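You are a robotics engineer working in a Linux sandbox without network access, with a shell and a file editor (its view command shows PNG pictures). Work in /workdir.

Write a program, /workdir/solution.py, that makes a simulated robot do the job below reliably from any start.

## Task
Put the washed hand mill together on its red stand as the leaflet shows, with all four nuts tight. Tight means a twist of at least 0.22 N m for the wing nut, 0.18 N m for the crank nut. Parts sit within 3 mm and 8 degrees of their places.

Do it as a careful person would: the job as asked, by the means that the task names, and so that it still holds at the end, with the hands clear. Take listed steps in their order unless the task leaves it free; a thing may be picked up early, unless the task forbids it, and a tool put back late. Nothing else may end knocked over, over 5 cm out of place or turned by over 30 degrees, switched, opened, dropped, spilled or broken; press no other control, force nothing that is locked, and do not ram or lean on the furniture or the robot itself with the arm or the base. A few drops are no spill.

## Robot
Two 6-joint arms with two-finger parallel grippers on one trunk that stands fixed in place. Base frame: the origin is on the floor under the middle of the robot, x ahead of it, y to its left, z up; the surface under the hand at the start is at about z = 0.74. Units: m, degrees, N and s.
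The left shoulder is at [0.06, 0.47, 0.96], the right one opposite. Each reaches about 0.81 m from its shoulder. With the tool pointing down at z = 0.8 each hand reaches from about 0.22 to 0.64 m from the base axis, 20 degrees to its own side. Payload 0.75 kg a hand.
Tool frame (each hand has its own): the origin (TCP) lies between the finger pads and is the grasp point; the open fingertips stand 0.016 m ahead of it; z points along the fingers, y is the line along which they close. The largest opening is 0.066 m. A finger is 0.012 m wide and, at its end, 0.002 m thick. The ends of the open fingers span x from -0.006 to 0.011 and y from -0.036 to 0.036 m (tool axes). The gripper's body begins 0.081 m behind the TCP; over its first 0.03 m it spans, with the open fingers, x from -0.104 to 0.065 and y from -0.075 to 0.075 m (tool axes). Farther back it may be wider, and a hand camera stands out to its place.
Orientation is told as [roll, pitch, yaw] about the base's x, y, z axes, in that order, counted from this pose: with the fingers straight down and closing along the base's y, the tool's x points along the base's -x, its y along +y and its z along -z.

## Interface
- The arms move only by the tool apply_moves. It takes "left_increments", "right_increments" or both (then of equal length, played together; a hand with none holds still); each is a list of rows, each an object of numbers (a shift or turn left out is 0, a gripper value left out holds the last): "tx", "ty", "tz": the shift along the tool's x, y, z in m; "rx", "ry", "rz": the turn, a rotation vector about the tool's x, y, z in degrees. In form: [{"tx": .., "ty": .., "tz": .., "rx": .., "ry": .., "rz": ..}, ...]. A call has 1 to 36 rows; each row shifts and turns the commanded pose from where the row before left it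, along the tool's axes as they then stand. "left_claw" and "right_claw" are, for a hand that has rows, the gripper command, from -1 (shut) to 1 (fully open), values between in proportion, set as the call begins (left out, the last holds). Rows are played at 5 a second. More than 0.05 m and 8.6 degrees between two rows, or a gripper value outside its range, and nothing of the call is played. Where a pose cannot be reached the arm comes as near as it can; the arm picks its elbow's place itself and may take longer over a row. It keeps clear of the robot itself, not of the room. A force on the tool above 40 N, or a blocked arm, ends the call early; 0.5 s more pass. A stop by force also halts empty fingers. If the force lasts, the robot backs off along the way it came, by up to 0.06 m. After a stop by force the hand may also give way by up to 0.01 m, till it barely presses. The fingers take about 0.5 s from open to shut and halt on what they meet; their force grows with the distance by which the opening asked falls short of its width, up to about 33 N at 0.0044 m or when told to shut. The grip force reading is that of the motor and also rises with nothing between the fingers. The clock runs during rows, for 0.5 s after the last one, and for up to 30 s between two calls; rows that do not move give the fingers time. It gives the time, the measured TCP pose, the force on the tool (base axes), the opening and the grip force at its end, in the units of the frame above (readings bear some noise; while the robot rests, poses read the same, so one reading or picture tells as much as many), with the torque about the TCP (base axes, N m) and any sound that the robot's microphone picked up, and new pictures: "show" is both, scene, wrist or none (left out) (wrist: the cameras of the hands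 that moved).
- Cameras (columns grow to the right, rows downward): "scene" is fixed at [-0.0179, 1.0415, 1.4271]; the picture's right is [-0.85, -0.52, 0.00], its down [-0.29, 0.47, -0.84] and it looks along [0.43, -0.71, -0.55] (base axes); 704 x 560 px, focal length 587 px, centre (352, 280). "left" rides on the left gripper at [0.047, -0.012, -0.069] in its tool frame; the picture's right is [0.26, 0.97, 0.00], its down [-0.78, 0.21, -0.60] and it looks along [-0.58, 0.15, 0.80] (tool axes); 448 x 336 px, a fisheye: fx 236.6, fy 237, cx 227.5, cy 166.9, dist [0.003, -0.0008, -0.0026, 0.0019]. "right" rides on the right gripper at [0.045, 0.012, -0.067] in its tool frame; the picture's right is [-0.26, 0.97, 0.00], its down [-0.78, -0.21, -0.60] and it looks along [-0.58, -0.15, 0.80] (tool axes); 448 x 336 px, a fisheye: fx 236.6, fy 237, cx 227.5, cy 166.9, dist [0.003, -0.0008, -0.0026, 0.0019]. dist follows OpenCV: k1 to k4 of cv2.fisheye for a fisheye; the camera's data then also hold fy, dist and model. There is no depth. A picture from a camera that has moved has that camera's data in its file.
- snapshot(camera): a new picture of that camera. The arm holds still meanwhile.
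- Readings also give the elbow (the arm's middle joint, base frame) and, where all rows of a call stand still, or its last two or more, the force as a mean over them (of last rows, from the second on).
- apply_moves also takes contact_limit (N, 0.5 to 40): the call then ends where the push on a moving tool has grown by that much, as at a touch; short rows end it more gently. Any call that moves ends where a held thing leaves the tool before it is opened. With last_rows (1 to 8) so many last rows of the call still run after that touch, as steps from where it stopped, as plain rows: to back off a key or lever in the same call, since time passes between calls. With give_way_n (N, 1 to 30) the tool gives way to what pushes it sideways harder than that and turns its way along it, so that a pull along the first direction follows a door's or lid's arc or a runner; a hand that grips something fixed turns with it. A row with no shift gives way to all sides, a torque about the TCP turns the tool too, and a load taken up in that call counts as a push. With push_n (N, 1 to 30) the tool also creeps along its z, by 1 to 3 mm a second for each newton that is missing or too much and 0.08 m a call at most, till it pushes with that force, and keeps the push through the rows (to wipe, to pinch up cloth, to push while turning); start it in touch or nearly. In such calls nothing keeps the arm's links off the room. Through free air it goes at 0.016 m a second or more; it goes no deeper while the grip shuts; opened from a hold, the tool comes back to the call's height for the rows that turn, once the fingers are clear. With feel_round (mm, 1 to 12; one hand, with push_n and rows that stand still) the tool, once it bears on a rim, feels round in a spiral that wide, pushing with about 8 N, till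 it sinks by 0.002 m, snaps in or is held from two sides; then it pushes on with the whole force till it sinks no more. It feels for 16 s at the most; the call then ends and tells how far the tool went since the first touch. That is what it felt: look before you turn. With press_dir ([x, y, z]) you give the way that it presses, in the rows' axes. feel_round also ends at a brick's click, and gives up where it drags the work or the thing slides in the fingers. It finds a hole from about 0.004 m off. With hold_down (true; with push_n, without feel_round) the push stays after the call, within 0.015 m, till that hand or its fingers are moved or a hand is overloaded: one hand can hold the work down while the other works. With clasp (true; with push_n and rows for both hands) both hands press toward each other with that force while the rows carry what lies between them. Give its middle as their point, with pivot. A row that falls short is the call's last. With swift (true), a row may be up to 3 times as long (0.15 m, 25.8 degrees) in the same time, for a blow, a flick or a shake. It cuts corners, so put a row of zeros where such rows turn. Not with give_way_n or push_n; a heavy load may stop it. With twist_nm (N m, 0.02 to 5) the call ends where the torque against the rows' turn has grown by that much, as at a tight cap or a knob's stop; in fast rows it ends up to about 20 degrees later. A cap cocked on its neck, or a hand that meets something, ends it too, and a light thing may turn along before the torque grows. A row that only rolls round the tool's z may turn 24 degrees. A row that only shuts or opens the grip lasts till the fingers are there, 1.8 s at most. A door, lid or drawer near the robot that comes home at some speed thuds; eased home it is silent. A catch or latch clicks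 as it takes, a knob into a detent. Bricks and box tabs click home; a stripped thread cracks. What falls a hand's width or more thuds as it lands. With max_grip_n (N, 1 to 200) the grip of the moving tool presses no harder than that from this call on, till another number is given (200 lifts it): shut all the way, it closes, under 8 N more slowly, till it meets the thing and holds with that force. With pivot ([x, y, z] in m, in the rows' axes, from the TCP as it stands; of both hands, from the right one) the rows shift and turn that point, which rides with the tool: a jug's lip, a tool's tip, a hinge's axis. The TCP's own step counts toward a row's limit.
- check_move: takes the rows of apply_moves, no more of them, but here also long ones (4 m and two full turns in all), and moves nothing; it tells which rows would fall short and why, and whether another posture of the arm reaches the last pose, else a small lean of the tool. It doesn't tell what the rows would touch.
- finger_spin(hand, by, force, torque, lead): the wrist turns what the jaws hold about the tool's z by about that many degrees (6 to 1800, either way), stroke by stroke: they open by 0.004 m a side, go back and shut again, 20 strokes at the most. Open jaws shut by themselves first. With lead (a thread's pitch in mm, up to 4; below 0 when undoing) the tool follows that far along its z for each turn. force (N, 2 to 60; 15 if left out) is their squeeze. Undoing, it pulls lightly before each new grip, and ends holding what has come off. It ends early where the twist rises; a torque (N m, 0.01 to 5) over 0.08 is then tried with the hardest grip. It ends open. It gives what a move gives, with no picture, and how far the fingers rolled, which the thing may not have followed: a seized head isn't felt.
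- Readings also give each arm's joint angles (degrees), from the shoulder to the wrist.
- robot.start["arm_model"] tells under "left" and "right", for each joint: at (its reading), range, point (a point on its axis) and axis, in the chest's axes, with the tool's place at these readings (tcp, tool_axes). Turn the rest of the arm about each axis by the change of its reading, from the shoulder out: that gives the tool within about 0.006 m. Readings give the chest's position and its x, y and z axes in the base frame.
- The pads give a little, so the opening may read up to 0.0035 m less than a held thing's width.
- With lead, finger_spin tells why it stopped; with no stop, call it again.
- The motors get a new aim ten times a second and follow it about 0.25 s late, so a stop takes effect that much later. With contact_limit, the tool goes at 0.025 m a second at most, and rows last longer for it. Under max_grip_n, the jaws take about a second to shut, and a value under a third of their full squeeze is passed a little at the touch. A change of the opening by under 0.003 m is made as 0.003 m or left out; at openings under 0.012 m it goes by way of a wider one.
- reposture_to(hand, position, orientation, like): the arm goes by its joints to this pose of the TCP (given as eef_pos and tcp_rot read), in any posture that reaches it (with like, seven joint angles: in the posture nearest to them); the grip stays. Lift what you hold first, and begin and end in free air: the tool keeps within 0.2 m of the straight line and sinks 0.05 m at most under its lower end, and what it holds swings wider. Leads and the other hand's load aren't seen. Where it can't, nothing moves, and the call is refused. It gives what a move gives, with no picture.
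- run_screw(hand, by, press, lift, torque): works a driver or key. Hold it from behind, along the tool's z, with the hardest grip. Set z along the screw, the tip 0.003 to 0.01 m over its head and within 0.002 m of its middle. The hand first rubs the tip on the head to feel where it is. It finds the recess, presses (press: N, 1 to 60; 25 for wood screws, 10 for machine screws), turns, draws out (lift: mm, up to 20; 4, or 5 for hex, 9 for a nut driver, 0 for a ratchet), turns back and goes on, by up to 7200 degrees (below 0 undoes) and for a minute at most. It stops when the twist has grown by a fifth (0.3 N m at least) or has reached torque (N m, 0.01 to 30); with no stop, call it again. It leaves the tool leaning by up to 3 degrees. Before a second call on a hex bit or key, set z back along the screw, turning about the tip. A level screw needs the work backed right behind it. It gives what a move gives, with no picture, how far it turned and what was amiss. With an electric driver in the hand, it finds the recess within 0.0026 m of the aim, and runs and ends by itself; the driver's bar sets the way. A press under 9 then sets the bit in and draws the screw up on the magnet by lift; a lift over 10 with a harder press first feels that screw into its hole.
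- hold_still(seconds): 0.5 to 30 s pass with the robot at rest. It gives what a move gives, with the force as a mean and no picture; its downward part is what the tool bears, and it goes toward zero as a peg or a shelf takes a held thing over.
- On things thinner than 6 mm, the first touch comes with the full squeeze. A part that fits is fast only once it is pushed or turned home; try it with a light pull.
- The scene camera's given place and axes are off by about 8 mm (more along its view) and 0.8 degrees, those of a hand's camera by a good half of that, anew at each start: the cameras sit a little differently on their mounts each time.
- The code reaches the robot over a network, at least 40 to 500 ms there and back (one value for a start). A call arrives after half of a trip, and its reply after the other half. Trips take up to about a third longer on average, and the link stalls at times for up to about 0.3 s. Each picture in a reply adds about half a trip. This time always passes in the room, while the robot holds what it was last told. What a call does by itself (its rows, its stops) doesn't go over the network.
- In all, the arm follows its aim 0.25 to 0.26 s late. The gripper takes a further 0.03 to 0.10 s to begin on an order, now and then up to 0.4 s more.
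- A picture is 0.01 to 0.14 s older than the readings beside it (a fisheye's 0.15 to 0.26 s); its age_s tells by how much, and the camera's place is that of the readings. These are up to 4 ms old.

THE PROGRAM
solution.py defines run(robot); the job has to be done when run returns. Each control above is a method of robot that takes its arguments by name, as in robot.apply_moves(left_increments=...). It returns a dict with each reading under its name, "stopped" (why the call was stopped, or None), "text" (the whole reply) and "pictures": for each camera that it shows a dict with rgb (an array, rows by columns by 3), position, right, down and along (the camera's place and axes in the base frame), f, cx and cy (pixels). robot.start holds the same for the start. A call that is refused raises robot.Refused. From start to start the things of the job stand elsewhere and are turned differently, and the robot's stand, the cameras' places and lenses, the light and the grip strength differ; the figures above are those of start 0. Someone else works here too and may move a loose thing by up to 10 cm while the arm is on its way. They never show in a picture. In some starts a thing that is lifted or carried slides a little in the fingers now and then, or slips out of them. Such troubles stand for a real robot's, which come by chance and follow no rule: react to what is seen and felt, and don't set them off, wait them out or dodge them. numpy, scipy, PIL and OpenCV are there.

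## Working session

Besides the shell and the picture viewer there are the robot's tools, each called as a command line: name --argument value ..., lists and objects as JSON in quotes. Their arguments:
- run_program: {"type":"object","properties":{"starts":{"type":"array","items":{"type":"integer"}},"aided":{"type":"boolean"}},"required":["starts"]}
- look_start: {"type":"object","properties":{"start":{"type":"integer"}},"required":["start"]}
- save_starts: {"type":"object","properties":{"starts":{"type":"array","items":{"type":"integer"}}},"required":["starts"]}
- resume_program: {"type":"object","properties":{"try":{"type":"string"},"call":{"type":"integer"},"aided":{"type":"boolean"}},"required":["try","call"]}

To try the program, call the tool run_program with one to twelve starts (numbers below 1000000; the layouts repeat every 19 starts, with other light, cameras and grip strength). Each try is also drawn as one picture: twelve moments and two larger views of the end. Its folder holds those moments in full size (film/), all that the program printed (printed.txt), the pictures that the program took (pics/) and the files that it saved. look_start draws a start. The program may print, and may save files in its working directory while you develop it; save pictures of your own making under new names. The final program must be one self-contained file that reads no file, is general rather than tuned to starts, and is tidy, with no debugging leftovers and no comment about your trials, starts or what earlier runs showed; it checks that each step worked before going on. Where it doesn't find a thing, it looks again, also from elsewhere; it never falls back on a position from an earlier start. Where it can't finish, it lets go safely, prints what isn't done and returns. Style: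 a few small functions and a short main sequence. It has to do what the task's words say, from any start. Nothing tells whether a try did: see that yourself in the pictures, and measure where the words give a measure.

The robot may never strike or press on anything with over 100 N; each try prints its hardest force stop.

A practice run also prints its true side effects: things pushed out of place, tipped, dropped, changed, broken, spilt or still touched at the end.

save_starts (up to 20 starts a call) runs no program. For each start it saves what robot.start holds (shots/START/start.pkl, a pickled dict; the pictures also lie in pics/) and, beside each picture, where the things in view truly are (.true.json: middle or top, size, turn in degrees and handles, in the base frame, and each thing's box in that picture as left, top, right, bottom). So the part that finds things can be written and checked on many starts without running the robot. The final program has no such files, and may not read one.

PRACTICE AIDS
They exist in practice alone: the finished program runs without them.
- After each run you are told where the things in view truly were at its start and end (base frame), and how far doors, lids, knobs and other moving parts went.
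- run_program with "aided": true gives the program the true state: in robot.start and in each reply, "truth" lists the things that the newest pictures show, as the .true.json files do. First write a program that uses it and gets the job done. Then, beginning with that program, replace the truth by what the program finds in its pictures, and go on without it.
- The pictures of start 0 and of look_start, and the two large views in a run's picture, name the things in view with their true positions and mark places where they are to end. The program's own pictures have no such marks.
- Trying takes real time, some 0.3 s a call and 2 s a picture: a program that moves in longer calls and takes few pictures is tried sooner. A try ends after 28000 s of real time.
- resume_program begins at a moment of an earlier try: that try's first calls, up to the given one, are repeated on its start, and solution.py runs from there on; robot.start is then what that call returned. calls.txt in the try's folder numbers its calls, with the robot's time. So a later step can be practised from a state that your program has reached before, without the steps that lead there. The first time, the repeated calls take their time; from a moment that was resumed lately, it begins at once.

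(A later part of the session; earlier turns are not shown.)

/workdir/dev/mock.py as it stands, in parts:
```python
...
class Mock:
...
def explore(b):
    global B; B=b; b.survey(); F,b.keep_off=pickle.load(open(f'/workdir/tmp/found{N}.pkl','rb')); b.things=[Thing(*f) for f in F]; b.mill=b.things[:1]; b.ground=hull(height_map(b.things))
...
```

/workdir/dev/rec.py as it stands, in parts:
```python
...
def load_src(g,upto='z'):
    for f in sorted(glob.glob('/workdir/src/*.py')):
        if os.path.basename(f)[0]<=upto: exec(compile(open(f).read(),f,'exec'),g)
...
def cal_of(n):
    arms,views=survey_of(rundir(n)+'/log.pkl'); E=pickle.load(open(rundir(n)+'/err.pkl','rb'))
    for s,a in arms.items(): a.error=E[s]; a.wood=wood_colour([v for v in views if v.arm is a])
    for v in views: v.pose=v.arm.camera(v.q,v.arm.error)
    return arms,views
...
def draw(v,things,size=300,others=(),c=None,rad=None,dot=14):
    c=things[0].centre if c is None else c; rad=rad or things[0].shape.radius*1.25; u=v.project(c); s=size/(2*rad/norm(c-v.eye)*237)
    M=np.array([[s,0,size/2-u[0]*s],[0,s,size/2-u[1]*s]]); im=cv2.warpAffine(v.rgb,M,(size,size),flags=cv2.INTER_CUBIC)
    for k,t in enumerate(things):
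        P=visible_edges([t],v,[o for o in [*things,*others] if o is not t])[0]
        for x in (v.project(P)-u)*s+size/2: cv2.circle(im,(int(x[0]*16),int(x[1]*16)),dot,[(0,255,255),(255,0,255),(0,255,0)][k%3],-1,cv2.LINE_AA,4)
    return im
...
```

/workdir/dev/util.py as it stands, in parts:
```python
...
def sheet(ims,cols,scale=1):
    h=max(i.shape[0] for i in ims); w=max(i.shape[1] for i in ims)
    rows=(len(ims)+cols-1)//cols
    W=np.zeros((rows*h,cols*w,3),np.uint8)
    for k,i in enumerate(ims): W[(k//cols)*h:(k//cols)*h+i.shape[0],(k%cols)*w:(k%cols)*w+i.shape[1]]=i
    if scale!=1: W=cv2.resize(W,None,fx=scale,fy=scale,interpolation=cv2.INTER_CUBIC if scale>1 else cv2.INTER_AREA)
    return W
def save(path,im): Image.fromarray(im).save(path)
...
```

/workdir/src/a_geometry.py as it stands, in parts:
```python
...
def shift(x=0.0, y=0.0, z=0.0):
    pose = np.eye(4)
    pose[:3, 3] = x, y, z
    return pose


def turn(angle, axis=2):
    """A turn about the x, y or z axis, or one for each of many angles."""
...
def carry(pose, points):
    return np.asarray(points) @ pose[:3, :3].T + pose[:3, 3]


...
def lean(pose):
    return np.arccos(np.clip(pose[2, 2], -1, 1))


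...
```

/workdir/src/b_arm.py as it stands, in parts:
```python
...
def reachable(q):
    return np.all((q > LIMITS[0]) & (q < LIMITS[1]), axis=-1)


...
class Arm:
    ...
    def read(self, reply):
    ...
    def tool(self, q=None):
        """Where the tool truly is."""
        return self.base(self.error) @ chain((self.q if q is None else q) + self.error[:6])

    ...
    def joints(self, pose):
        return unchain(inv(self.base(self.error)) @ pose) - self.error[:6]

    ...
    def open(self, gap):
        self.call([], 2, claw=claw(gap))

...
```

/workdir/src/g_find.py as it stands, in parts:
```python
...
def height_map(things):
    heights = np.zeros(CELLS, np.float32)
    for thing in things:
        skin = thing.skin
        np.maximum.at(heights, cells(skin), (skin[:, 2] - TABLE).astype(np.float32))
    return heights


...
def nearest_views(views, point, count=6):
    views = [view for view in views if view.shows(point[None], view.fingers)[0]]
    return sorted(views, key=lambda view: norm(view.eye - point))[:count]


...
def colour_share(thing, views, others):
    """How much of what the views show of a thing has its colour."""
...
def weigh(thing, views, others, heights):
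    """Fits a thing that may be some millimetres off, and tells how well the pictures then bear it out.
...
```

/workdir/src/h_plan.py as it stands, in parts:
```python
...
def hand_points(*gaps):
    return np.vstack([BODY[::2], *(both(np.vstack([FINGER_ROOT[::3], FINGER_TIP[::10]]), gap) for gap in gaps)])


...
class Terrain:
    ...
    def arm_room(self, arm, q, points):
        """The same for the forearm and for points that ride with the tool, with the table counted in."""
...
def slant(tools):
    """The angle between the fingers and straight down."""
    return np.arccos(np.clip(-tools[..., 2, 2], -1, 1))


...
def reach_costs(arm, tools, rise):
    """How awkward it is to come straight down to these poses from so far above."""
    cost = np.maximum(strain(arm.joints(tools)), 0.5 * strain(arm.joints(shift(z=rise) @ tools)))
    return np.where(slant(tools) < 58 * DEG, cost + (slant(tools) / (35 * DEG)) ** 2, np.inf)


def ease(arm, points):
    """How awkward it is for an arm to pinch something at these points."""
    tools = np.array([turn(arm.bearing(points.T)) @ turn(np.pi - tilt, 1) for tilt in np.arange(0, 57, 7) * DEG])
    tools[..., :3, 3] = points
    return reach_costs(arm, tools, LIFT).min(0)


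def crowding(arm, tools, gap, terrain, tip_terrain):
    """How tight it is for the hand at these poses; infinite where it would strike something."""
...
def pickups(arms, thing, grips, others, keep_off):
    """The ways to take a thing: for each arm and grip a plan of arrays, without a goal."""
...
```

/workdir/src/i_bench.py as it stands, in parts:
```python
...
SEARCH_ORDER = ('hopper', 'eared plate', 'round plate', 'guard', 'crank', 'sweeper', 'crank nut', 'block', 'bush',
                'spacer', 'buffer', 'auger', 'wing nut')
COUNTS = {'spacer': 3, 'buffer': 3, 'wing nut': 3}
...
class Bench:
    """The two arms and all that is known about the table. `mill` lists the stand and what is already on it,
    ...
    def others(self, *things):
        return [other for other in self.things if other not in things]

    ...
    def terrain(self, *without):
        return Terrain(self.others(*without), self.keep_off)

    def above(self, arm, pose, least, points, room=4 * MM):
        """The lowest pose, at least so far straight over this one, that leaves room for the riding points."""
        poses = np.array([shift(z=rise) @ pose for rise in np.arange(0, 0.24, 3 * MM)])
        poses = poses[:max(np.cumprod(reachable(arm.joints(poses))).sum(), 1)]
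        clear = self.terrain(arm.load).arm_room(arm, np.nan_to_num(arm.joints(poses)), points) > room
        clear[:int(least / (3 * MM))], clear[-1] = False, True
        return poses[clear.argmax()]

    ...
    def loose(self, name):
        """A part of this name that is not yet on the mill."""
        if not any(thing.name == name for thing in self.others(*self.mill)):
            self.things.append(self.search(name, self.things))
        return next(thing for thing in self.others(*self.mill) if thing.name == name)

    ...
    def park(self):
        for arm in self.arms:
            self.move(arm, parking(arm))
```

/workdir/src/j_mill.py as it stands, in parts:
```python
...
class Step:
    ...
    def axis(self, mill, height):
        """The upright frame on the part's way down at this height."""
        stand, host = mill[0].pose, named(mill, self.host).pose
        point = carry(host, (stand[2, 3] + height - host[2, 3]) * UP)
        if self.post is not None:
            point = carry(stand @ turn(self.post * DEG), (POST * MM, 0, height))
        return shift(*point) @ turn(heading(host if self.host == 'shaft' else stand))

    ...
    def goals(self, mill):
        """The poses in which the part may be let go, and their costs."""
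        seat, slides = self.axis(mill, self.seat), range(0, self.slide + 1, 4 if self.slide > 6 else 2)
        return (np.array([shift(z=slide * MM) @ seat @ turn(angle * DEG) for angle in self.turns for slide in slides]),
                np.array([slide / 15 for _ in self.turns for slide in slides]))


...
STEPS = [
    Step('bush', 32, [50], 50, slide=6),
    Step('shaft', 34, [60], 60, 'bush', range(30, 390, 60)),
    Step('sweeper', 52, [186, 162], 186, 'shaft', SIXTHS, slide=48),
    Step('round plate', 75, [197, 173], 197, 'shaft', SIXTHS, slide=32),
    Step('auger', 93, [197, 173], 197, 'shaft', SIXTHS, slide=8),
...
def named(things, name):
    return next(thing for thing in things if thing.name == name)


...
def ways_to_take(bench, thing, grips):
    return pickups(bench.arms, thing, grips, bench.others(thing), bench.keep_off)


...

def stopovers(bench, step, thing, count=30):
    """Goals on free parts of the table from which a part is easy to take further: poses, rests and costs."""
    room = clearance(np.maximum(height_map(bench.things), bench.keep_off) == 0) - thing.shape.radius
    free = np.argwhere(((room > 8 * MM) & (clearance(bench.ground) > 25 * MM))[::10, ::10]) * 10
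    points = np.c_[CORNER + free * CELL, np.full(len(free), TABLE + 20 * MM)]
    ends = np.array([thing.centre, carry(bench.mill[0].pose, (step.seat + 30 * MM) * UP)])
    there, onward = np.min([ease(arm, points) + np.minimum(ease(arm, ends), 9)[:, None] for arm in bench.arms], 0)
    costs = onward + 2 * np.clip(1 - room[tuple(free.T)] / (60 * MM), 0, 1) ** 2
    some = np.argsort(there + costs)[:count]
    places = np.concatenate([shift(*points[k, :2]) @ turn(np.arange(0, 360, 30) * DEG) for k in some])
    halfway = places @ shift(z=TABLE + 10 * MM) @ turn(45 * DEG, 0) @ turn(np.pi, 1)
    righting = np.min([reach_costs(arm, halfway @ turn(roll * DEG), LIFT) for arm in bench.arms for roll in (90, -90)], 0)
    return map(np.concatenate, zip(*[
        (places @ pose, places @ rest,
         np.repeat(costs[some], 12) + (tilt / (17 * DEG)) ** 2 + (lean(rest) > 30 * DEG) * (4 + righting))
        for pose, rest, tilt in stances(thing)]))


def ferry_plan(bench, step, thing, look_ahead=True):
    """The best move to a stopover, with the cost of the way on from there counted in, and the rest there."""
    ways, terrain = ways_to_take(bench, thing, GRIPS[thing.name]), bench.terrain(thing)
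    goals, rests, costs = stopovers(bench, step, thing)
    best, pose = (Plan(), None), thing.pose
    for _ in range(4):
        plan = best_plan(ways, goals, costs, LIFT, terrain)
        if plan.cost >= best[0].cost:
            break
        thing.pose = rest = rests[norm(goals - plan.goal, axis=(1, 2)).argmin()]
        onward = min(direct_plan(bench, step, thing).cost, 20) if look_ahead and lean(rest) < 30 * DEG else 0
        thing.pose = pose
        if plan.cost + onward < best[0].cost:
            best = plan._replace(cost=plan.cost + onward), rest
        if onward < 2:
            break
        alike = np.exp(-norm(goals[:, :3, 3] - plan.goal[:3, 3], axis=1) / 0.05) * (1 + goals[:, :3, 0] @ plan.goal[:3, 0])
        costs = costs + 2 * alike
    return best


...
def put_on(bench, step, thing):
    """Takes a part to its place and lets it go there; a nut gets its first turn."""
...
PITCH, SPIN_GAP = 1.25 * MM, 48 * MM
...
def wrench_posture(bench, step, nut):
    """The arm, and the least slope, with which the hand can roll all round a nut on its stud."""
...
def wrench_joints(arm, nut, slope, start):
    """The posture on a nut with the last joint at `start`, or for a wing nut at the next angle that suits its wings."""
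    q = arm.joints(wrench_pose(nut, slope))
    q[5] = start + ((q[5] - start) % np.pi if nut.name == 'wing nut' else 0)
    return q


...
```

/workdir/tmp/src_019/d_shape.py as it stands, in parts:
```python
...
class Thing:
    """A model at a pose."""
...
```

```bash
cd /workdir && python3 - <<'EOF'
import re
p='src/j_mill.py'; s=open(p).read()
s=s.replace("(lean(rest) > 30 * DEG) * (4 + righting))","(4 + righting if lean(rest) > 30 * DEG else 0))")
open(p,'w').write(s)
EOF
cat > tmp/d2.py <<'EOF'
exec(open('/workdir/dev/rec.py').read()); load_src(globals())
np.set_printoptions(precision=3,suppress=True,linewidth=220)
arms,views=cal_of(7); F,ko=pickle.load(open('tmp/found7.pkl','rb')); things=[Thing(*f) for f in F]
ims=[]
for t in things:
    if t.name=='buffer':
        vs=nearest_views(views,t.centre); o=[x for x in things if x is not t and norm(x.centre-t.centre)<0.25]; print(t.centre,weigh(t,vs,o,height_map(o)),colour_share(t,vs,o)); ims+=[draw(v,[t],200,o,rad=0.03) for v in vs]
save('tmp/a.png',sheet(ims,6))
EOF
export OMP_NUM_THREADS=1; python3 tmp/d2.py; (timeout 560 python3 dev/mock.py 1 2 3 4 5 6 7 8 9 > tmp/o1 2>&1 & timeout 560 python3 dev/mock.py 10 11 12 13 14 15 16 17 18 > tmp/o2 2>&1; wait); cat tmp/o1 tmp/o2
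```

```text
[ 0.289 -0.096  0.745] 0.7855870183367933 0.43434
[ 0.315 -0.02   0.744] 0.7601245259077758 0.41318348
[0.672 0.26  0.752] 0.6995049631779774 0.46117017
start 1: | bus L0.8 t16/16 d4 | sha L0.4 t16/16 d0 | swe L6.6 t44/44 d0 | rou L1.4 t24/24 d0 | aug L2.3 t32/32 d0 | gua L1.9 t16/16 d16 | spa L0.4 t0/0 d0 | spa L0.4 t0/0 d0 | spa L0.3 t0/0 d0 | ear L1.0 t24/24 d0 | buf L0.3 t0/0 d4 | buf L0.3 t0/0 d4 | buf f(buf R0.4 g0) L0.4 t8/8 d4 | win f(win L5.4 g1) L0.5 t0/0 d0 wl0 | win f(win L7.6 g2) f(win L4.0 g1) L0.5 t0/0 d0 wl0 | win f(win L6.1 g1) L0.4 t0/0 d0 wl0 | hop L0.8 t22/22 d0 | cra f(cra R0.6 g0) L0.5 t16/16 d0 | cra L0.0 t0/0 d0 wl0 wl0 The mill is put together and its four nuts are tight.
    calls 880 pics 267 rows 6221 35s rss 161
start 2: | bus L0.7 t16/16 d2 | sha L0.5 t16/16 d0 | swe f(swe R4.4 g0) L2.6 t24/24 d16 | rou L1.3 t24/24 d0 | aug L0.0 t0/0 d0 | gua L1.8 t16/16 d16 | spa L0.3 t0/0 d0 | spa L0.1 t8/8 d0 | spa L0.3 t0/0 d0 | ear L1.0 t24/24 d0 | buf L0.3 t0/0 d4 | buf L0.7 t16/16 d0 | buf f(buf R0.3 g0) L0.3 t0/0 d4 | win f(win L4.3 g1) L0.5 t0/0 d0 wl0 | win f(win L4.6 g1) L0.4 t0/0 d0 wl0 | win f(win L4.0 g1) L0.5 t0/0 d0 wl0 | hop L0.8 t21/22 d0 | cra f(cra R0.0 g0) L0.0 t0/0 d0 | cra L0.5 t16/16 d0 wl0 wl0 The mill is put together and its four nuts are tight.
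    calls 885 pics 267 rows 6295 35s rss 161
start 3: | bus L3.9 t22/56 d4 | sha L0.0 t0/0 d0 | swe L2.5 t24/24 d20 | rou L1.4 t24/24 d0 | aug L0.0 t0/0 d0 | gua L1.9 t16/16 d16 | spa L0.3 t8/8 d0 | spa L0.4 t0/0 d0 | spa L0.4 t8/8 d0 | ear L1.0 t24/24 d0 | buf L0.3 t0/0 d4 | buf L0.7 t16/16 d2 | buf f(buf R2.1 g0) L0.3 t0/0 d4 | win f(win L4.5 g1) L0.4 t0/0 d0 wl0 | win f(win L4.0 g1) L0.5 t0/0 d0 wl0 | win f(win L8.8 g2) f(win L3.8 g1) L0.5 t0/0 d0 wl0 | hop L0.8 t22/22 d0 | cra f(cra R2.5 g1) L1.0 t24/24 d0 | cra L0.0 t0/0 d0 wl0 wl0 The mill is put together and its four nuts are tight.
    calls 878 pics 267 rows 6199 34s rss 165
start 4: f(cra L3.7 g1) | bus f(bus R2.8 g0) L0.3 t0/0 d4 | sha L2.1 t32/32 d0 | swe L2.5 t24/24 d16 | rou L1.2 t24/24 d0 | aug L3.5 t40/40 d0 | gua L1.9 t16/16 d16 | spa L0.4 t0/0 d0 | spa L1.3 t24/24 d0 | spa R1.4 t24/24 d0 | ear L1.0 t24/24 d0 | buf f(buf R0.3 g0) L0.3 t0/0 d4 | buf f(buf R2.8 g0) L0.3 t0/0 d4 | buf R1.2 t24/24 d4 | win f(win L4.1 g1) L0.5 t0/0 d0 wl0 | win f(win L6.3 g1) f(win L3.8 g1) L0.5 t0/0 d0 wl0 | win f(win L4.2 g1) L0.5 t8/8 d0 wl0 | hop L0.8 t21/22 d0 | cra f(cra R0.5 g0) L0.4 t16/16 d0 | cra L0.0 t0/0 d0 wl0 wl0 The mill is put together and its four nuts are tight.
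    calls 942 pics 285 rows 6984 35s rss 165
start 5: | bus L0.8 t8/8 d4 | sha L2.2 t32/32 d0 | swe L2.7 t32/32 d12 | rou L1.4 t24/24 d0 | aug f(aug R3.0 g0) L0.1 t8/8 d0 | gua L1.9 t16/16 d16 | spa L0.4 t0/0 d0 | spa f(spa R0.5 g0) L0.4 t8/8 d0 | spa R1.3 t24/24 d0 | ear L1.0 t24/24 d0 | buf L3.4 t40/40 d4 | buf L0.3 t0/0 d4 | buf R1.3 t24/24 d4 | win f(win L4.8 g1) L0.4 t0/0 d0 wl0 | win f(win L6.1 g1) f(win L3.8 g1) L0.5 t0/0 d0 wl0 | win f(win L8.6 g2) f(win L3.9 g1) L0.5 t0/0 d0 wl0 | hop L0.8 t22/22 d0 | cra f(cra R1.9 g0) L1.7 t32/32 d0 | cra f(cra R0.0 g0) L0.0 t0/0 d0 wl0 wl0 The mill is put together and its four nuts are tight.
    calls 941 pics 285 rows 6900 36s rss 166
start 6: f(win L7.1 g2) | bus L1.2 t24/24 d4 | sha L2.1 t32/32 d0 | swe L2.4 t24/24 d20 | rou L1.3 t24/24 d0 | aug L0.0 t0/0 d0 | gua L1.9 t16/16 d16 | spa L5.1 t44/44 d0 | spa f(spa L6.3 g1) L0.4 t0/0 d0 | spa L2.0 t32/32 d0 | ear L1.0 t24/24 d0 | buf L1.5 t24/24 d4 | buf f(buf R0.2 g0) L0.2 t0/0 d0 | buf f(buf R2.3 g0) L0.3 t0/0 d4 | win f(win L7.2 g2) f(win L3.9 g1) L0.6 t8/8 d0 wl2 | win f(win L4.6 g1) L0.5 t0/0 d0 wl0 | win f(win L7.6 g2) f(win L3.9 g1) L0.5 t0/0 d0 wl0 | hop L0.8 t22/22 d0 | cra f(cra R0.4 g0) L0.2 t8/8 d0 | cra f(cra R0.4 g0) L0.0 t0/0 d0 wl0 wl0 The mill is put together and its four nuts are tight.
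    calls 971 pics 297 rows 6967 36s rss 172
start 7: | bus L2.4 t32/32 d4 | sha L0.1 t0/0 d0 | swe L2.6 t24/24 d16 | rou L1.3 t24/24 d0 | aug L0.6 t18/16 d0 | gua L1.9 t16/16 d16 | spa L0.3 t0/0 d0 | spa L0.4 t0/0 d0 | spa L0.3 t8/8 d0 | ear L1.0 t24/24 d0 | buf L0.8 t16/16 d4 | buf L0.3 t0/0 d4 | buf L1.2 t24/24 d4 | win f(win L4.1 g1) L0.4 t0/0 d0 wl0 | win f(win L3.7 g1) L0.5 t0/0 d0 wl0 | win f(win L6.9 g1) f(win R3.8 g1) L0.5 t0/0 d0 wl0 | hop L0.8 t22/22 d0 | cra L3.4 t40/40 d0 | cra f(cra R0.4 g0) L0.0 t0/0 d0 wl0 wl0 The mill is put together and its four nuts are tight.
    calls 867 pics 261 rows 6291 29s rss 172
start 8: | bus f(bus R0.8 g0) L0.3 t0/0 d4 | sha L2.0 t32/32 d0 | swe L3.9 t24/24 d16 | rou L1.4 t24/24 d0 | aug L0.7 t16/16 d0 | gua L1.9 t16/16 d16 | spa L0.3 t0/0 d0 | spa L0.4 t0/0 d0 | spa L0.3 t0/0 d0 | ear L1.0 t24/24 d0 | buf f(buf R0.4 g0) L0.3 t0/0 d4 | buf L0.3 t0/0 d2 | buf R1.3 t24/24 d4 | win f(win L4.2 g1) L0.5 t0/0 d0 wl0 | win f(win L6.6 g2) f(win L4.1 g1) L0.5 t0/0 d0 wl0 | win f(win L5.7 g1) L0.4 t0/0 d0 wl0 | hop L0.8 t21/22 d0 | cra f(cra L6.2 g1) L0.0 t0/0 d0 | cra f(cra R0.0 g0) L0.0 t0/0 d0 wl0 wl0 The mill is put together and its four nuts are tight.
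    calls 920 pics 279 rows 6685 38s rss 172
start 9: | bus R0.3 t0/0 d4 | sha R0.1 t8/8 d0 | swe R3.8 t40/40 d4 | rou R1.3 t24/24 d0 | aug R0.5 t16/16 d0 | gua L2.3 t24/24 d16 | spa R1.6 t24/24 d4 | spa R1.0 t16/16 d0 | spa R0.4 t8/8 d0 | ear L1.2 t24/24 d0 | buf R1.2 t16/16 d4 | buf R0.8 t16/16 d2 | buf R0.7 t16/16 d2 | win f(win L4.9 g1) R1.4 t16/16 d0 wr19 
    !! route Blocked there is no free way for the arm Starting over, as there is no free way for the arm.
wr19 
    !! route Blocked there is no free way for the arm Starting over, as there is no free way for the arm.
wr19 
    !! route Blocked there is no free way for the arm Starting over, as there is no free way for the arm.
wr19 
    !! route Blocked there is no free way for the arm Starting over, as there is no free way for the arm.
wr19 
    !! route Blocked there is no free way for the arm Starting over, as there is no free way for the arm.
wr19 
    !! route Blocked there is no free way for the arm Starting over, as there is no free way for the arm.

    !! install Trouble the wing nut could not be put in its place Stopped, as the wing nut could not be put in its place. Not in place: wing nut, wing nut, wing nut, hopper, crank, crank nut

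    !! route Blocked there is no free way for the arm     calls 387 pics 154 rows 3237 26s rss 173
start 10: | bus L2.2 t32/32 d4 | sha L0.4 t16/16 d0 | swe L2.6 t24/24 d16 | rou L1.4 t24/24 d0 | aug f(aug R0.7 g0) L0.3 t8/8 d0 | gua L1.9 t16/16 d16 | spa L0.3 t0/0 d0 | spa f(spa R1.0 g0) L0.7 t16/16 d0 | spa f(spa R1.1 g0) L0.8 t16/16 d0 | ear L1.0 t24/24 d0 | buf L2.4 t32/32 d4 | buf L0.6 t8/8 d2 | buf f(buf R0.5 g0) L0.4 t8/8 d4 | win f(win L5.3 g1) L0.5 t0/0 d0 wl0 | win f(win L6.0 g1) f(win L3.8 g1) L0.5 t0/0 d0 wl0 | win f(win L4.0 g1) L0.5 t8/8 d0 wl0 | hop L0.8 t21/22 d0 | cra f(cra R1.1 g0) L0.0 t0/0 d0 | cra L0.0 t0/0 d0 wl0 wl0 The mill is put together and its four nuts are tight.
    calls 939 pics 285 rows 6730 37s rss 157
start 11: | bus f(bus R1.6 g0) L0.3 t0/0 d4 | sha L0.4 t16/16 d0 | swe L2.7 t24/24 d16 | rou L1.4 t24/24 d0 | aug L0.1 t8/8 d0 | gua L1.8 t16/16 d16 | spa L2.4 t32/32 d0 | spa L0.3 t8/8 d0 | spa L0.3 t0/0 d0 | ear L1.0 t24/24 d0 | buf L0.7 t16/16 d4 | buf L0.3 t0/0 d4 | buf L0.7 t16/16 d4 | win f(win L4.9 g1) L0.5 t8/8 d0 wl0 | win f(win L7.8 g2) f(win L3.8 g1) L0.5 t0/0 d0 wl0 | win f(win L6.1 g1) f(win L4.4 g1) L0.5 t0/0 d0 wl0 | hop L0.8 t21/22 d0 | cra f(cra R0.0 g0) L0.0 t0/0 d0 | cra f(cra R0.0 g0) L0.0 t0/0 d0 wl0 wl0 The mill is put together and its four nuts are tight.
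    calls 913 pics 279 rows 6386 36s rss 158
start 12: | bus L0.4 t8/8 d4 | sha L0.7 t16/16 d0 | swe f(swe R3.5 g0) L2.6 t24/24 d16 | rou L1.4 t24/24 d0 | aug L0.1 t8/8 d0 | gua L1.9 t16/16 d16 | spa L0.8 t16/16 d0 | spa L0.2 t0/0 d0 | spa L0.3 t8/8 d0 | ear L1.0 t24/24 d0 | buf f(buf R0.9 g0) L0.7 t8/8 d4 | buf f(buf R0.8 g0) L0.7 t8/8 d2 | buf L0.3 t0/0 d4 | win f(win L6.9 g2) f(win L3.9 g1) L0.4 t8/8 d0 wl0 | win f(win L5.1 g1) L0.4 t0/0 d0 wl0 | win f(win L6.0 g1) f(win L3.8 g1) L0.5 t0/0 d0 wl0 | hop L0.8 t22/22 d0 | cra f(cra R0.0 g0) L0.0 t0/0 d0 | cra L0.1 t8/8 d0 wl0 wl0 The mill is put together and its four nuts are tight.
    calls 936 pics 285 rows 6687 36s rss 164
start 13: f(cra L1.0 g0) | bus f(bus R0.6 g0) L0.3 t0/0 d4 | sha L1.7 t32/32 d0 | swe L2.5 t24/24 d20 | rou L1.3 t24/24 d0 | aug f(aug R1.7 g0) L0.1 t8/8 d0 | gua L1.9 t16/16 d16 | spa f(spa R0.3 g0) L0.2 t8/8 d0 | spa L0.3 t8/8 d0 | spa L0.5 t8/8 d0 | ear L1.0 t24/24 d0 | buf f(buf R0.4 g0) L0.4 t8/8 d4 | buf f(buf R0.4 g0) L0.4 t8/8 d2 | buf R1.2 t24/24 d4 | win f(win L6.0 g1) f(win L3.8 g1) L0.5 t0/0 d0 wl0 | win f(win L6.7 g2) f(win L3.8 g1) L0.5 t0/0 d0 wl0 | win f(win L4.4 g1) L0.5 t8/8 d0 wl0 | hop L0.8 t21/22 d0 | cra L2.1 t24/24 d0 | cra L0.1 t0/0 d0 wl0 wl0 The mill is put together and its four nuts are tight.
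    calls 974 pics 297 rows 7052 40s rss 167
start 14: | bus f(bus R1.6 g0) L0.3 t0/0 d4 | sha L1.8 t32/32 d0 | swe L3.3 t24/24 d20 | rou L1.3 t24/24 d0 | aug L0.1 t8/8 d0 | gua L1.9 t16/16 d16 | spa L0.3 t0/0 d0 | spa L2.2 t32/32 d0 | spa R5.6 t44/44 d0 | ear L1.0 t24/24 d0 | buf L1.0 t16/16 d4 | buf L0.3 t0/0 d4 | buf R1.2 t24/24 d4 | win f(win L4.1 g1) L0.5 t0/0 d0 wl0 | win f(win L6.3 g1) L0.5 t0/0 d0 wl0 | win f(win R3.9 g1) L0.4 t0/0 d0 wl0 | hop L0.8 t22/22 d0 | cra L1.1 t24/24 d0 | cra f(cra R0.0 g0) L0.0 t0/0 d0 wl0 wl0 The mill is put together and its four nuts are tight.
    calls 874 pics 261 rows 6500 32s rss 169
start 15: | bus L0.3 t0/0 d4 | sha L2.1 t32/32 d0 | swe L2.4 t24/24 d20 | rou L1.3 t24/24 d0 | aug L2.8 t40/40 d0 | gua L1.9 t16/16 d16 | spa f(spa R0.7 g0) L0.6 t8/8 d0 | spa L3.8 t40/40 d0 | spa L0.3 t0/0 d0 | ear L1.0 t24/24 d0 | buf f(buf R0.5 g0) L0.4 t8/8 d4 | buf f(buf R0.3 g0) L0.2 t0/0 d2 | buf L0.6 t8/8 d4 | win f(win R3.9 g1) L0.6 t8/8 d0 wl2 | win f(win L3.9 g1) L0.5 t0/0 d0 wl0 | win f(win L4.0 g1) L0.5 t0/0 d0 wl0 | hop L0.8 t22/22 d0 | cra 
    !! make_ready Trouble the crank cannot be taken as it lies Starting over, as the crank cannot be taken as it lies.

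    !! make_ready Trouble the crank cannot be taken as it lies Starting over, as the crank cannot be taken as it lies.

    !! make_ready Trouble the crank cannot be taken as it lies Starting over, as the crank cannot be taken as it lies.

    !! make_ready Trouble the crank cannot be taken as it lies Starting over, as the crank cannot be taken as it lies.

    !! make_ready Trouble the crank cannot be taken as it lies Starting over, as the crank cannot be taken as it lies.

    !! make_ready Trouble the crank cannot be taken as it lies Starting over, as the crank cannot be taken as it lies.

    !! install Trouble the crank could not be put in its place Stopped, as the crank could not be put in its place. Not in place: crank, crank nut
    calls 795 pics 252 rows 5804 33s rss 170
start 16: | bus f(bus R0.7 g0) L0.3 t0/0 d4 | sha L1.9 t32/32 d0 | swe f(swe R5.0 g0) L2.9 t32/32 d12 | rou L1.3 t24/24 d0 | aug L0.1 t8/8 d0 | gua L1.9 t16/16 d16 | spa L0.8 t16/16 d0 | spa L1.2 t24/24 d0 | spa R1.0 t24/24 d0 | ear L1.0 t24/24 d0 | buf L1.8 t16/16 d4 | buf L2.2 t8/8 d2 | buf R1.2 t24/24 d4 | win f(win L7.0 g2) f(win L3.8 g1) L0.5 t0/0 d0 wl0 | win f(win L5.1 g1) L0.5 t8/8 d0 wl0 | win f(win L3.9 g1) L0.5 t0/0 d0 wl0 | hop L0.8 t22/22 d0 | cra L0.4 t16/16 d0 | cra L0.0 t0/0 d0 wl0 wl0 The mill is put together and its four nuts are tight.
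    calls 889 pics 267 rows 6571 33s rss 173
start 17: f(win L7.6 g2) | bus L0.4 t8/8 d4 | sha L2.1 t32/32 d0 | swe L2.6 t24/24 d16 | rou L1.4 t24/24 d0 | aug L2.9 t24/24 d0 | gua L1.9 t16/16 d16 | spa L0.2 t0/0 d0 | spa L0.3 t0/0 d0 | spa L0.5 t8/8 d0 | ear L1.0 t24/24 d0 | buf f(buf R0.6 g0) L0.4 t8/8 d4 | buf L0.4 t8/8 d4 | buf L1.2 t24/24 d4 | win f(win L5.6 g1) L0.6 t0/0 d0 wl0 | win f(win L5.1 g1) L0.5 t0/0 d0 wl0 | win f(win L8.7 g2) f(win L4.1 g1) L0.5 t0/0 d0 wl0 | hop L0.8 t21/22 d0 | cra f(cra R2.6 g0) L1.1 t24/24 d0 | cra L0.0 t0/0 d0 wl0 wl0 The mill is put together and its four nuts are tight.
    calls 902 pics 273 rows 6619 33s rss 173
start 18: | bus L0.4 t8/8 d4 | sha L0.5 t16/16 d0 f(cra L4.2 g1) | swe L2.6 t24/24 d16 | rou L1.3 t24/24 d0 | aug f(aug R0.0 g0) L0.0 t0/0 d0 | gua L1.9 t16/16 d16 | spa L0.5 t8/8 d0 | spa f(spa R0.3 g0) L0.3 t8/8 d0 | spa L1.3 t24/24 d0 | ear L1.0 t24/24 d0 | buf f(buf R0.3 g0) L0.3 t0/0 d4 | buf f(buf R0.4 g0) L0.3 t0/0 d4 | buf L1.1 t16/16 d4 | win f(win R4.5 g1) L0.5 t8/8 d0 wl0 | win f(win L4.5 g1) L0.5 t0/0 d0 wl0 | win f(win L4.8 g1) L0.4 t0/0 d0 wl0 | hop L0.8 t21/22 d0 | cra f(cra R0.1 g0) L0.1 t0/0 d0 | cra L0.0 t0/0 d0 wl0 wl0 The mill is put together and its four nuts are tight.
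    calls 938 pics 285 rows 6817 37s rss 177
```

View /workdir/tmp/a.png

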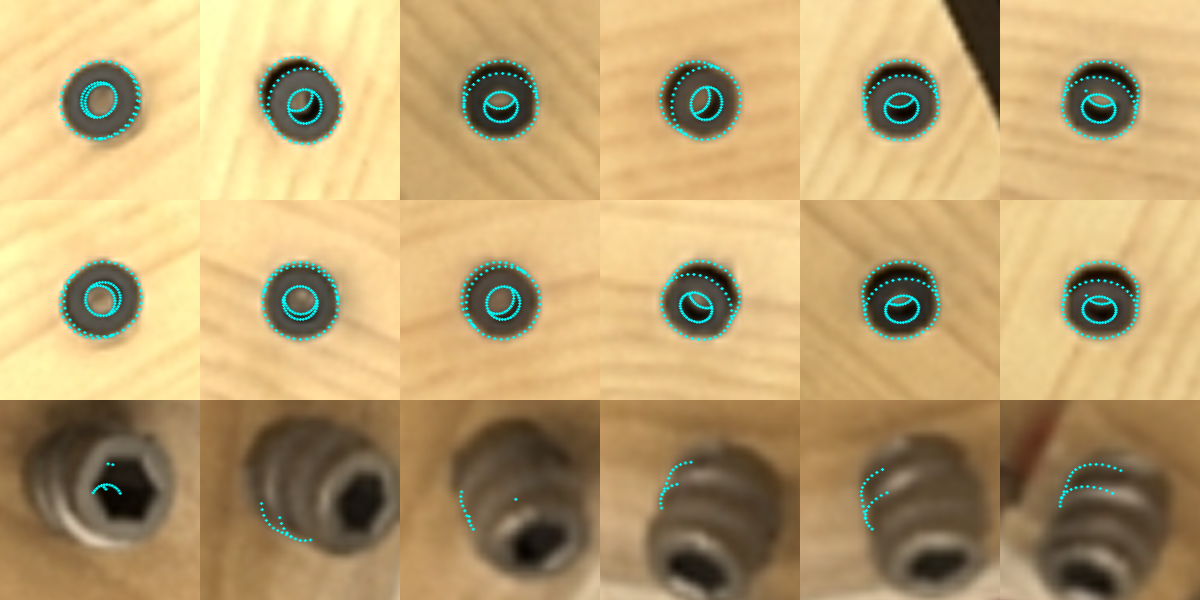

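```bash
cd /workdir && sed -i "s/'spacer', 'buffer', 'auger', 'wing nut')/'spacer', 'auger', 'buffer', 'wing nut')/" src/i_bench.py && cat tmp/lay.py && cat > tmp/m3.py <<'EOF'
import sys; sys.argv=['x']
exec(open('/workdir/dev/mock.py').read())
np.set_printoptions(precision=3,suppress=True,linewidth=220)
N=15; m=Mock(N); b=Bench(m); b.park(); b.explore()
th=named(b.things,'crank'); print(th.pose,b.mill[0].pose[:3,3])
for things in (b.others(th),b.mill):
    w=pickups(b.arms,th,GRIPS['crank'],things,b.keep_off); print([(x.arm.side,GRIPS['crank'].index(x.grip),len(x.cost),np.sort(x.cost)[:3]) for x in w])
print(ferry_plan(b,STEPS[-2],th)[0].cost)
EOF
export OMP_NUM_THREADS=1; python3 tmp/m3.py; python3 tmp/lay.py 15 9
```

```text
exec(open('/workdir/dev/rec.py').read()); load_src(globals())
ims=[]
for n in map(int,sys.argv[1:]):
    F,leaf=pickle.load(open(f'tmp/found{n}.pkl','rb')); T=[Thing(*f) for f in F]
    h=np.maximum(height_map(T),leaf); im=cv2.applyColorMap(np.clip(np.sqrt(h/0.2)*255,0,255).astype(np.uint8),cv2.COLORMAP_TURBO)[...,::-1].copy(); im[h==0]=235
    for y in(-0.47,0.47): im[abs(np.hypot(X-0.06,Y-y)-0.595)<0.001]=(0,0,0)
    s=1.25; im=cv2.resize(im[50:340,160:860][::-1,::-1],None,fx=s,fy=s,interpolation=cv2.INTER_NEAREST)
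    for t in T:
        c=cells(t.centre); cv2.putText(im,t.name[:3]+(t.name[-1] if t.name[:3]=='cra' else ''),(int((859-c[1])*s)+5,int((339-c[0])*s)-6),0,0.36,(0,0,0),1,cv2.LINE_AA)
    ims.append(label(im,n))
rows=[np.hstack(ims[k:k+2]) for k in range(0,len(ims),2)]
cv2.imwrite('tmp/a.png',np.vstack(rows)[...,::-1])
[[-0.25  -0.968 -0.001  0.719]
 [ 0.968 -0.25   0.    -0.163]
 [-0.    -0.001  1.     0.74 ]
 [ 0.     0.     0.     1.   ]] [0.502 0.208 0.739]
[('right', 1, 11, array([5.25 , 5.258, 5.502]))]
[('right', 1, 11, array([5.25 , 5.258, 5.502]))]Traceback (most recent call last):
  File "/workdir/tmp/m3.py", line 8, in <module>
    print(ferry_plan(b,STEPS[-2],th)[0].cost)
          ~~~~~~~~~~^^^^^^^^^^^^^^^^
  File "/workdir/src/j_mill.py", line 113, in ferry_plan
    onward = min(direct_plan(bench, step, thing).cost, 20) if look_ahead and lean(rest) < 30 * DEG else 0
                 ~~~~~~~~~~~^^^^^^^^^^^^^^^^^^^^
  File "/workdir/src/j_mill.py", line 71, in direct_plan
    return best_plan(ways, *step.goals(bench.mill), step.clear - step.seat + 10 * MM, bench.terrain(thing))
                            ~~~~~~~~~~^^^^^^^^^^^^
  File "/workdir/src/j_mill.py", line 33, in goals
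    seat, slides = self.axis(mill, self.seat), range(0, self.slide + 1, 4 if self.slide > 6 else 2)
                   ~~~~~~~~~^^^^^^^^^^^^^^^^^
  File "/workdir/src/j_mill.py", line 20, in axis
    stand, host = mill[0].pose, named(mill, self.host).pose
                                ~~~~~^^^^^^^^^^^^^^^^^
  File "/workdir/src/j_mill.py", line 57, in named
    return next(thing for thing in things if thing.name == name)
StopIteration
```

View /workdir/tmp/a.png

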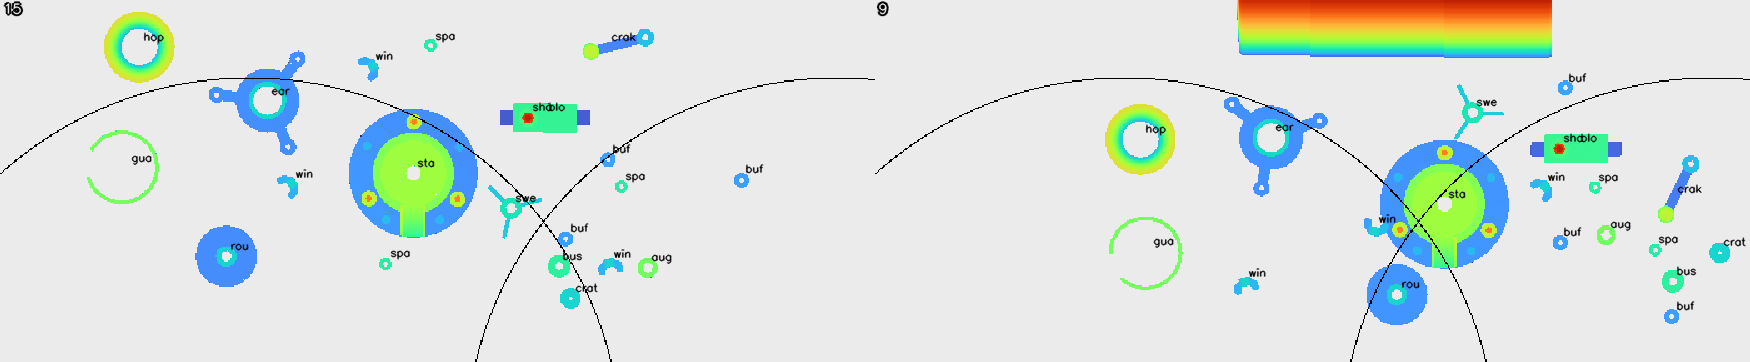

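```bash
cd /workdir && cat > tmp/m3.py <<'EOF'
import sys; sys.argv=['x']
exec(open('/workdir/dev/mock.py').read())
np.set_printoptions(precision=2,suppress=True,linewidth=220)
N=15; m=Mock(N); b=Bench(m); b.park(); b.explore()
th=named(b.things,'crank')
for step in STEPS[:-2]:
    t=b.loose(step.name); t.pose=step.goals(b.mill)[0][0]; b.mill.append(t)
w=ways_to_take(b,th,GRIPS['crank'])[0]; goals,rests,costs=stopovers(b,STEPS[-2],th); print(len(goals),np.unique(goals[:,:2,3],axis=0).T,np.isfinite(costs).mean())
for c,h in zip(w.cost,w.hold):
    r=reach_costs(w.arm,goals@h,LIFT); ok=np.isfinite(r); print('%.1f'%c,'slant %.0f'%(slant(th.pose@h)/DEG),w.arm.joints(th.pose@h)/DEG,ok.sum(),np.sort(r)[:2],np.sort(crowding(w.arm,(goals@h)[ok],w.grip.release,b.terrain(th),b.terrain(th)))[:2] if ok.any() else '')
N=9; m=Mock(N); b=Bench(m); b.park(); b.explore()
for step in STEPS[:13]:
    t=b.loose(step.name); t.pose=step.goals(b.mill)[0][0]; b.mill.append(t)
nut=b.loose('wing nut'); step=STEPS[13]; nut.pose=step.axis(b.mill,step.seat+7*MM)
arm,slope=wrench_posture(b,step,nut); print()
for yaw in (0,60,120):
  nut.pose=step.axis(b.mill,step.seat+7*MM)@turn(yaw*DEG)
  q=wrench_joints(arm,nut,slope,-160*DEG); print(q/DEG); P=np.array([shift(z=z*MM)@arm.tool(q) for z in range(0,60,6)]); print(reachable(arm.joints(P)),b.terrain().arm_room(arm,np.nan_to_num(arm.joints(P)),hand_points(SPIN_GAP))/MM)
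EOF
export OMP_NUM_THREADS=1; python3 tmp/m3.py
```

```text
360 [[0.32 0.32 0.32 0.32 0.32 0.32 0.32 0.32 0.32 0.32 0.32 0.32 0.32 0.32 0.32 0.32 0.32 0.32 0.32 0.32 0.32 0.34 0.34 0.34 0.34 0.34 0.34 0.34 0.34 0.34 0.34 0.34 0.34 0.34 0.34 0.34 0.34 0.34 0.34 0.34 0.34 0.34 0.35
  0.35 0.35 0.35 0.35 0.35 0.35 0.35 0.35 0.35 0.35 0.35 0.35 0.35 0.36 0.36 0.36 0.36 0.36 0.36 0.36 0.36 0.36 0.36 0.36 0.36 0.36 0.36 0.36 0.36 0.36 0.36 0.36 0.36 0.36 0.36 0.36 0.36 0.36 0.36 0.36 0.37 0.37 0.37
  0.37 0.37 0.37 0.37 0.37 0.37 0.37 0.37 0.37 0.37 0.37 0.38 0.38 0.38 0.38 0.38 0.38 0.38 0.38 0.38 0.38 0.38 0.38 0.38 0.38 0.39 0.39 0.39 0.39 0.39 0.39 0.39 0.39 0.39 0.39 0.39 0.39 0.39 0.39 0.39 0.39 0.39 0.39
  0.4  0.4  0.4  0.4  0.4  0.4  0.4  0.4  0.4  0.4  0.4  0.4  0.4  0.4  0.4  0.4  0.4  0.41 0.41 0.41 0.41 0.41 0.41 0.41 0.41 0.41 0.41 0.41 0.41 0.41 0.41 0.42 0.42 0.42 0.42 0.42 0.42 0.42 0.42 0.42 0.42 0.42 0.42
  0.42 0.42 0.42 0.42 0.42 0.42 0.42 0.42 0.42 0.42 0.42 0.42 0.43 0.43 0.43 0.43 0.43 0.43 0.43 0.43 0.43 0.43 0.43 0.43 0.43 0.43 0.43 0.43 0.44 0.44 0.44 0.44 0.44 0.44 0.44 0.44 0.44 0.44 0.44 0.44 0.44 0.44 0.44
  0.44 0.44 0.44 0.44 0.44 0.44 0.45 0.45 0.45 0.45 0.45 0.45 0.45 0.45 0.45 0.45 0.45 0.45 0.45 0.45 0.45 0.45 0.45 0.45 0.45 0.45 0.45 0.45 0.46 0.46 0.46 0.46 0.46 0.46 0.46 0.46 0.46 0.46 0.46 0.46 0.46 0.46 0.46
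  0.46 0.46 0.46 0.46 0.46 0.46 0.46 0.46 0.48 0.48 0.48 0.48 0.48 0.48 0.48 0.48 0.48 0.48 0.48 0.48 0.48 0.48 0.48 0.48 0.48 0.48 0.48 0.48 0.48 0.48 0.48 0.48 0.48 0.48 0.48 0.48 0.48 0.48 0.48 0.49 0.49 0.51 0.51
  0.51 0.51 0.52 0.52 0.52 0.52 0.52 0.52 0.54 0.54 0.54 0.54 0.54 0.54 0.54 0.54 0.54 0.54 0.54 0.54 0.54 0.54 0.54 0.55 0.55 0.57 0.57 0.57 0.57 0.57 0.57 0.58 0.58 0.6  0.6  0.6  0.6  0.6  0.6  0.61 0.61 0.63 0.63
  0.63 0.63 0.63 0.63 0.64 0.64 0.64 0.66 0.66 0.66 0.66 0.66 0.66 0.66 0.66 0.66]
 [0.43 0.45 0.47 0.49 0.51 0.53 0.55 0.4  0.42 0.44 0.46 0.46 0.48 0.48 0.5  0.5  0.52 0.52 0.54 0.56 0.58 0.45 0.47 0.49 0.51 0.53 0.55 0.57 0.42 0.44 0.46 0.48 0.48 0.5  0.5  0.52 0.52 0.54 0.54 0.56 0.58 0.6  0.37
  0.39 0.41 0.43 0.45 0.47 0.49 0.49 0.51 0.53 0.55 0.57 0.59 0.61 0.45 0.47 0.49 0.51 0.53 0.55 0.57 0.59 0.61 0.42 0.44 0.46 0.48 0.48 0.5  0.5  0.52 0.52 0.54 0.54 0.56 0.56 0.58 0.58 0.6  0.62 0.64 0.39 0.41 0.43
  0.45 0.47 0.49 0.51 0.51 0.53 0.55 0.57 0.59 0.61 0.63 0.37 0.39 0.41 0.43 0.45 0.47 0.49 0.49 0.51 0.53 0.55 0.57 0.59 0.61 0.39 0.41 0.43 0.45 0.47 0.49 0.51 0.51 0.53 0.53 0.55 0.55 0.57 0.59 0.61 0.63 0.65 0.67
  0.65 0.39 0.41 0.43 0.45 0.47 0.49 0.51 0.51 0.53 0.55 0.57 0.59 0.61 0.63 0.62 0.68 0.37 0.39 0.41 0.43 0.45 0.47 0.49 0.49 0.51 0.53 0.55 0.57 0.59 0.61 0.45 0.49 0.39 0.41 0.43 0.45 0.47 0.49 0.51 0.51 0.53 0.53
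  0.55 0.55 0.57 0.59 0.61 0.63 0.65 0.67 0.42 0.46 0.48 0.52 0.59 0.71 0.39 0.41 0.43 0.45 0.47 0.49 0.51 0.51 0.53 0.55 0.57 0.59 0.61 0.63 0.4  0.42 0.44 0.46 0.46 0.48 0.48 0.5  0.5  0.52 0.52 0.54 0.56 0.58 0.43
  0.45 0.47 0.49 0.51 0.53 0.55 0.39 0.43 0.51 0.55 0.39 0.41 0.43 0.45 0.47 0.49 0.51 0.51 0.53 0.53 0.55 0.55 0.57 0.59 0.61 0.63 0.65 0.67 0.42 0.44 0.46 0.48 0.48 0.5  0.5  0.52 0.52 0.54 0.54 0.56 0.58 0.6  0.59
  0.71 0.45 0.47 0.49 0.51 0.53 0.55 0.57 0.42 0.44 0.46 0.48 0.48 0.5  0.5  0.52 0.52 0.54 0.54 0.56 0.56 0.58 0.58 0.6  0.62 0.64 0.39 0.43 0.51 0.55 0.45 0.47 0.49 0.51 0.53 0.55 0.57 0.59 0.61 0.59 0.71 0.39 0.43
  0.51 0.55 0.62 0.68 0.47 0.65 0.44 0.5  0.42 0.46 0.48 0.52 0.57 0.59 0.61 0.45 0.49 0.54 0.56 0.58 0.6  0.62 0.64 0.41 0.53 0.51 0.53 0.55 0.63 0.65 0.67 0.41 0.53 0.51 0.53 0.55 0.63 0.65 0.67 0.41 0.53 0.51 0.53
  0.55 0.63 0.65 0.67 0.44 0.5  0.47 0.54 0.56 0.58 0.6  0.62 0.64 0.57 0.59 0.61]] 1.0
5.7 slant 56 [  33.96   68.27   45.91  -38.1    12.82 -137.27] 0 [inf inf] 
7.2 slant 56 [  32.43   67.77   46.95  -14.97    9.6  -163.59] 0 [inf inf] 
6.8 slant 54 [ 30.92  68.24  44.71  12.45  13.38 165.78] 0 [inf inf] 
6.9 slant 56 [ 30.89  67.8   46.9   17.66   9.78 160.57] 0 [inf inf] 
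5.7 slant 56 [ 29.37  68.34  45.76  39.41  13.22 135.63] 0 [inf inf] 
5.5 slant 56 [ 33.92  68.56  44.44 -34.99  13.75  39.52] 0 [inf inf] 
5.8 slant 56 [ 32.42  68.05  45.5  -13.31  10.74  14.72] 0 [inf inf] 
5.3 slant 54 [32.4  68.62 43.08 -9.55 14.5  10.96] 0 [inf inf] 
5.8 slant 56 [ 30.91  68.07  45.45  15.73  10.9  -17.47] 0 [inf inf] 
5.2 slant 54 [ 30.94  68.64  43.02  11.33  14.63 -13.07] 0 [inf inf] 
5.5 slant 56 [ 29.42  68.63  44.29  36.3   14.13 -41.14] 0 [inf inf] 
wr19 
[  38.24   56.92   36.35   12.11   71.89 -143.71]
[ True  True  True  True  True  True  True  True  True  True] [12.   12.   12.   12.   12.   15.47 20.   20.   23.47 25.  ]
[ 38.24  56.92  36.35  12.11  71.89 -23.71]
[ True  True  True  True  True  True  True  True  True  True] [ 9.67 12.   12.   12.   15.73 20.   20.   21.82 25.   25.  ]
[ 38.24  56.92  36.35  12.11  71.89 -83.71]
[ True  True  True  True  True  True  True  True  True  True] [12.   12.   12.   12.   12.45 18.45 20.   20.26 25.   25.  ]
```

```bash
cd /workdir && python3 - <<'EOF'
p='src/j_mill.py'; s=open(p).read()
s=s.replace('''def stopovers(bench, step, thing, count=30):''','''def stopovers(bench, step, thing, ways, count=30):''')
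s=s.replace('''    ends = np.array([thing.centre, carry(bench.mill[0].pose, (step.seat + 30 * MM) * UP)])
    there, onward = np.min([ease(arm, points) + np.minimum(ease(arm, ends), 9)[:, None] for arm in bench.arms], 0)
''','''    seat = carry(bench.mill[0].pose, [(step.seat + 30 * MM) * UP])
    there = np.min([ease(way.arm, points) + way.cost.min() for way in ways], 0)
    onward = np.min([ease(arm, points) + np.minimum(ease(arm, seat), 9) for arm in bench.arms], 0)
''')
s=s.replace('''    goals, rests, costs = stopovers(bench, step, thing)
    best, pose = (Plan(), None), thing.pose
''','''    best, pose = (Plan(), None), thing.pose
    if not ways:
        return best
    goals, rests, costs = stopovers(bench, step, thing, ways)
''')
open(p,'w').write(s)
EOF
cat > tmp/m3.py <<'EOF'
import sys; sys.argv=['x']
exec(open('/workdir/dev/mock.py').read())
np.set_printoptions(precision=1,suppress=True,linewidth=220)
N=9; m=Mock(N); b=Bench(m); b.park(); b.explore()
for step in STEPS[:13]:
    t=b.loose(step.name); t.pose=step.goals(b.mill)[0][0]; b.mill.append(t)
nut=b.loose('wing nut'); step=STEPS[13]; put_on(b,step,nut); arm=b.arms[0]; print()
print(arm.q/DEG,(arm.tool()[:3,3]-nut.pose[:3,3])/MM,arm.gap,[b.terrain().arm_room(arm,arm.q[None],hand_points(g))/MM for g in (arm.gap,SPIN_GAP)])
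arm,slope=wrench_posture(b,step,nut); pose=arm.tool(wrench_joints(arm,nut,slope,-160*DEG)); g=b.above(arm,pose,25*MM,hand_points(SPIN_GAP)); print(arm.joints(g)/DEG,(g-pose)[2,3])
EOF
export OMP_NUM_THREADS=1; python3 tmp/m3.py & python3 dev/mock.py 15 | cut -c400-; wait
```

```text
f(win L4.9 g1) R1.4 t16/16 d0 
[45.  62.3 21.2 -9.2 83.5 35.4] [-2.8 -0.5 40.4] 0.0228 [array([1.5]), array([1.5])]
wr19 [  38.2   56.7   32.1   11.8   76.3 -152.7] 0.02400000000000002
 f(win L4.0 g1) L0.5 t0/0 d0 wl0 | hop L0.8 t22/22 d0 | cra f(cra R9.1 g1) L1.1 t24/24 d0 | cra L0.0 t0/0 d0 wl0 wl0 The mill is put together and its four nuts are tight.
```

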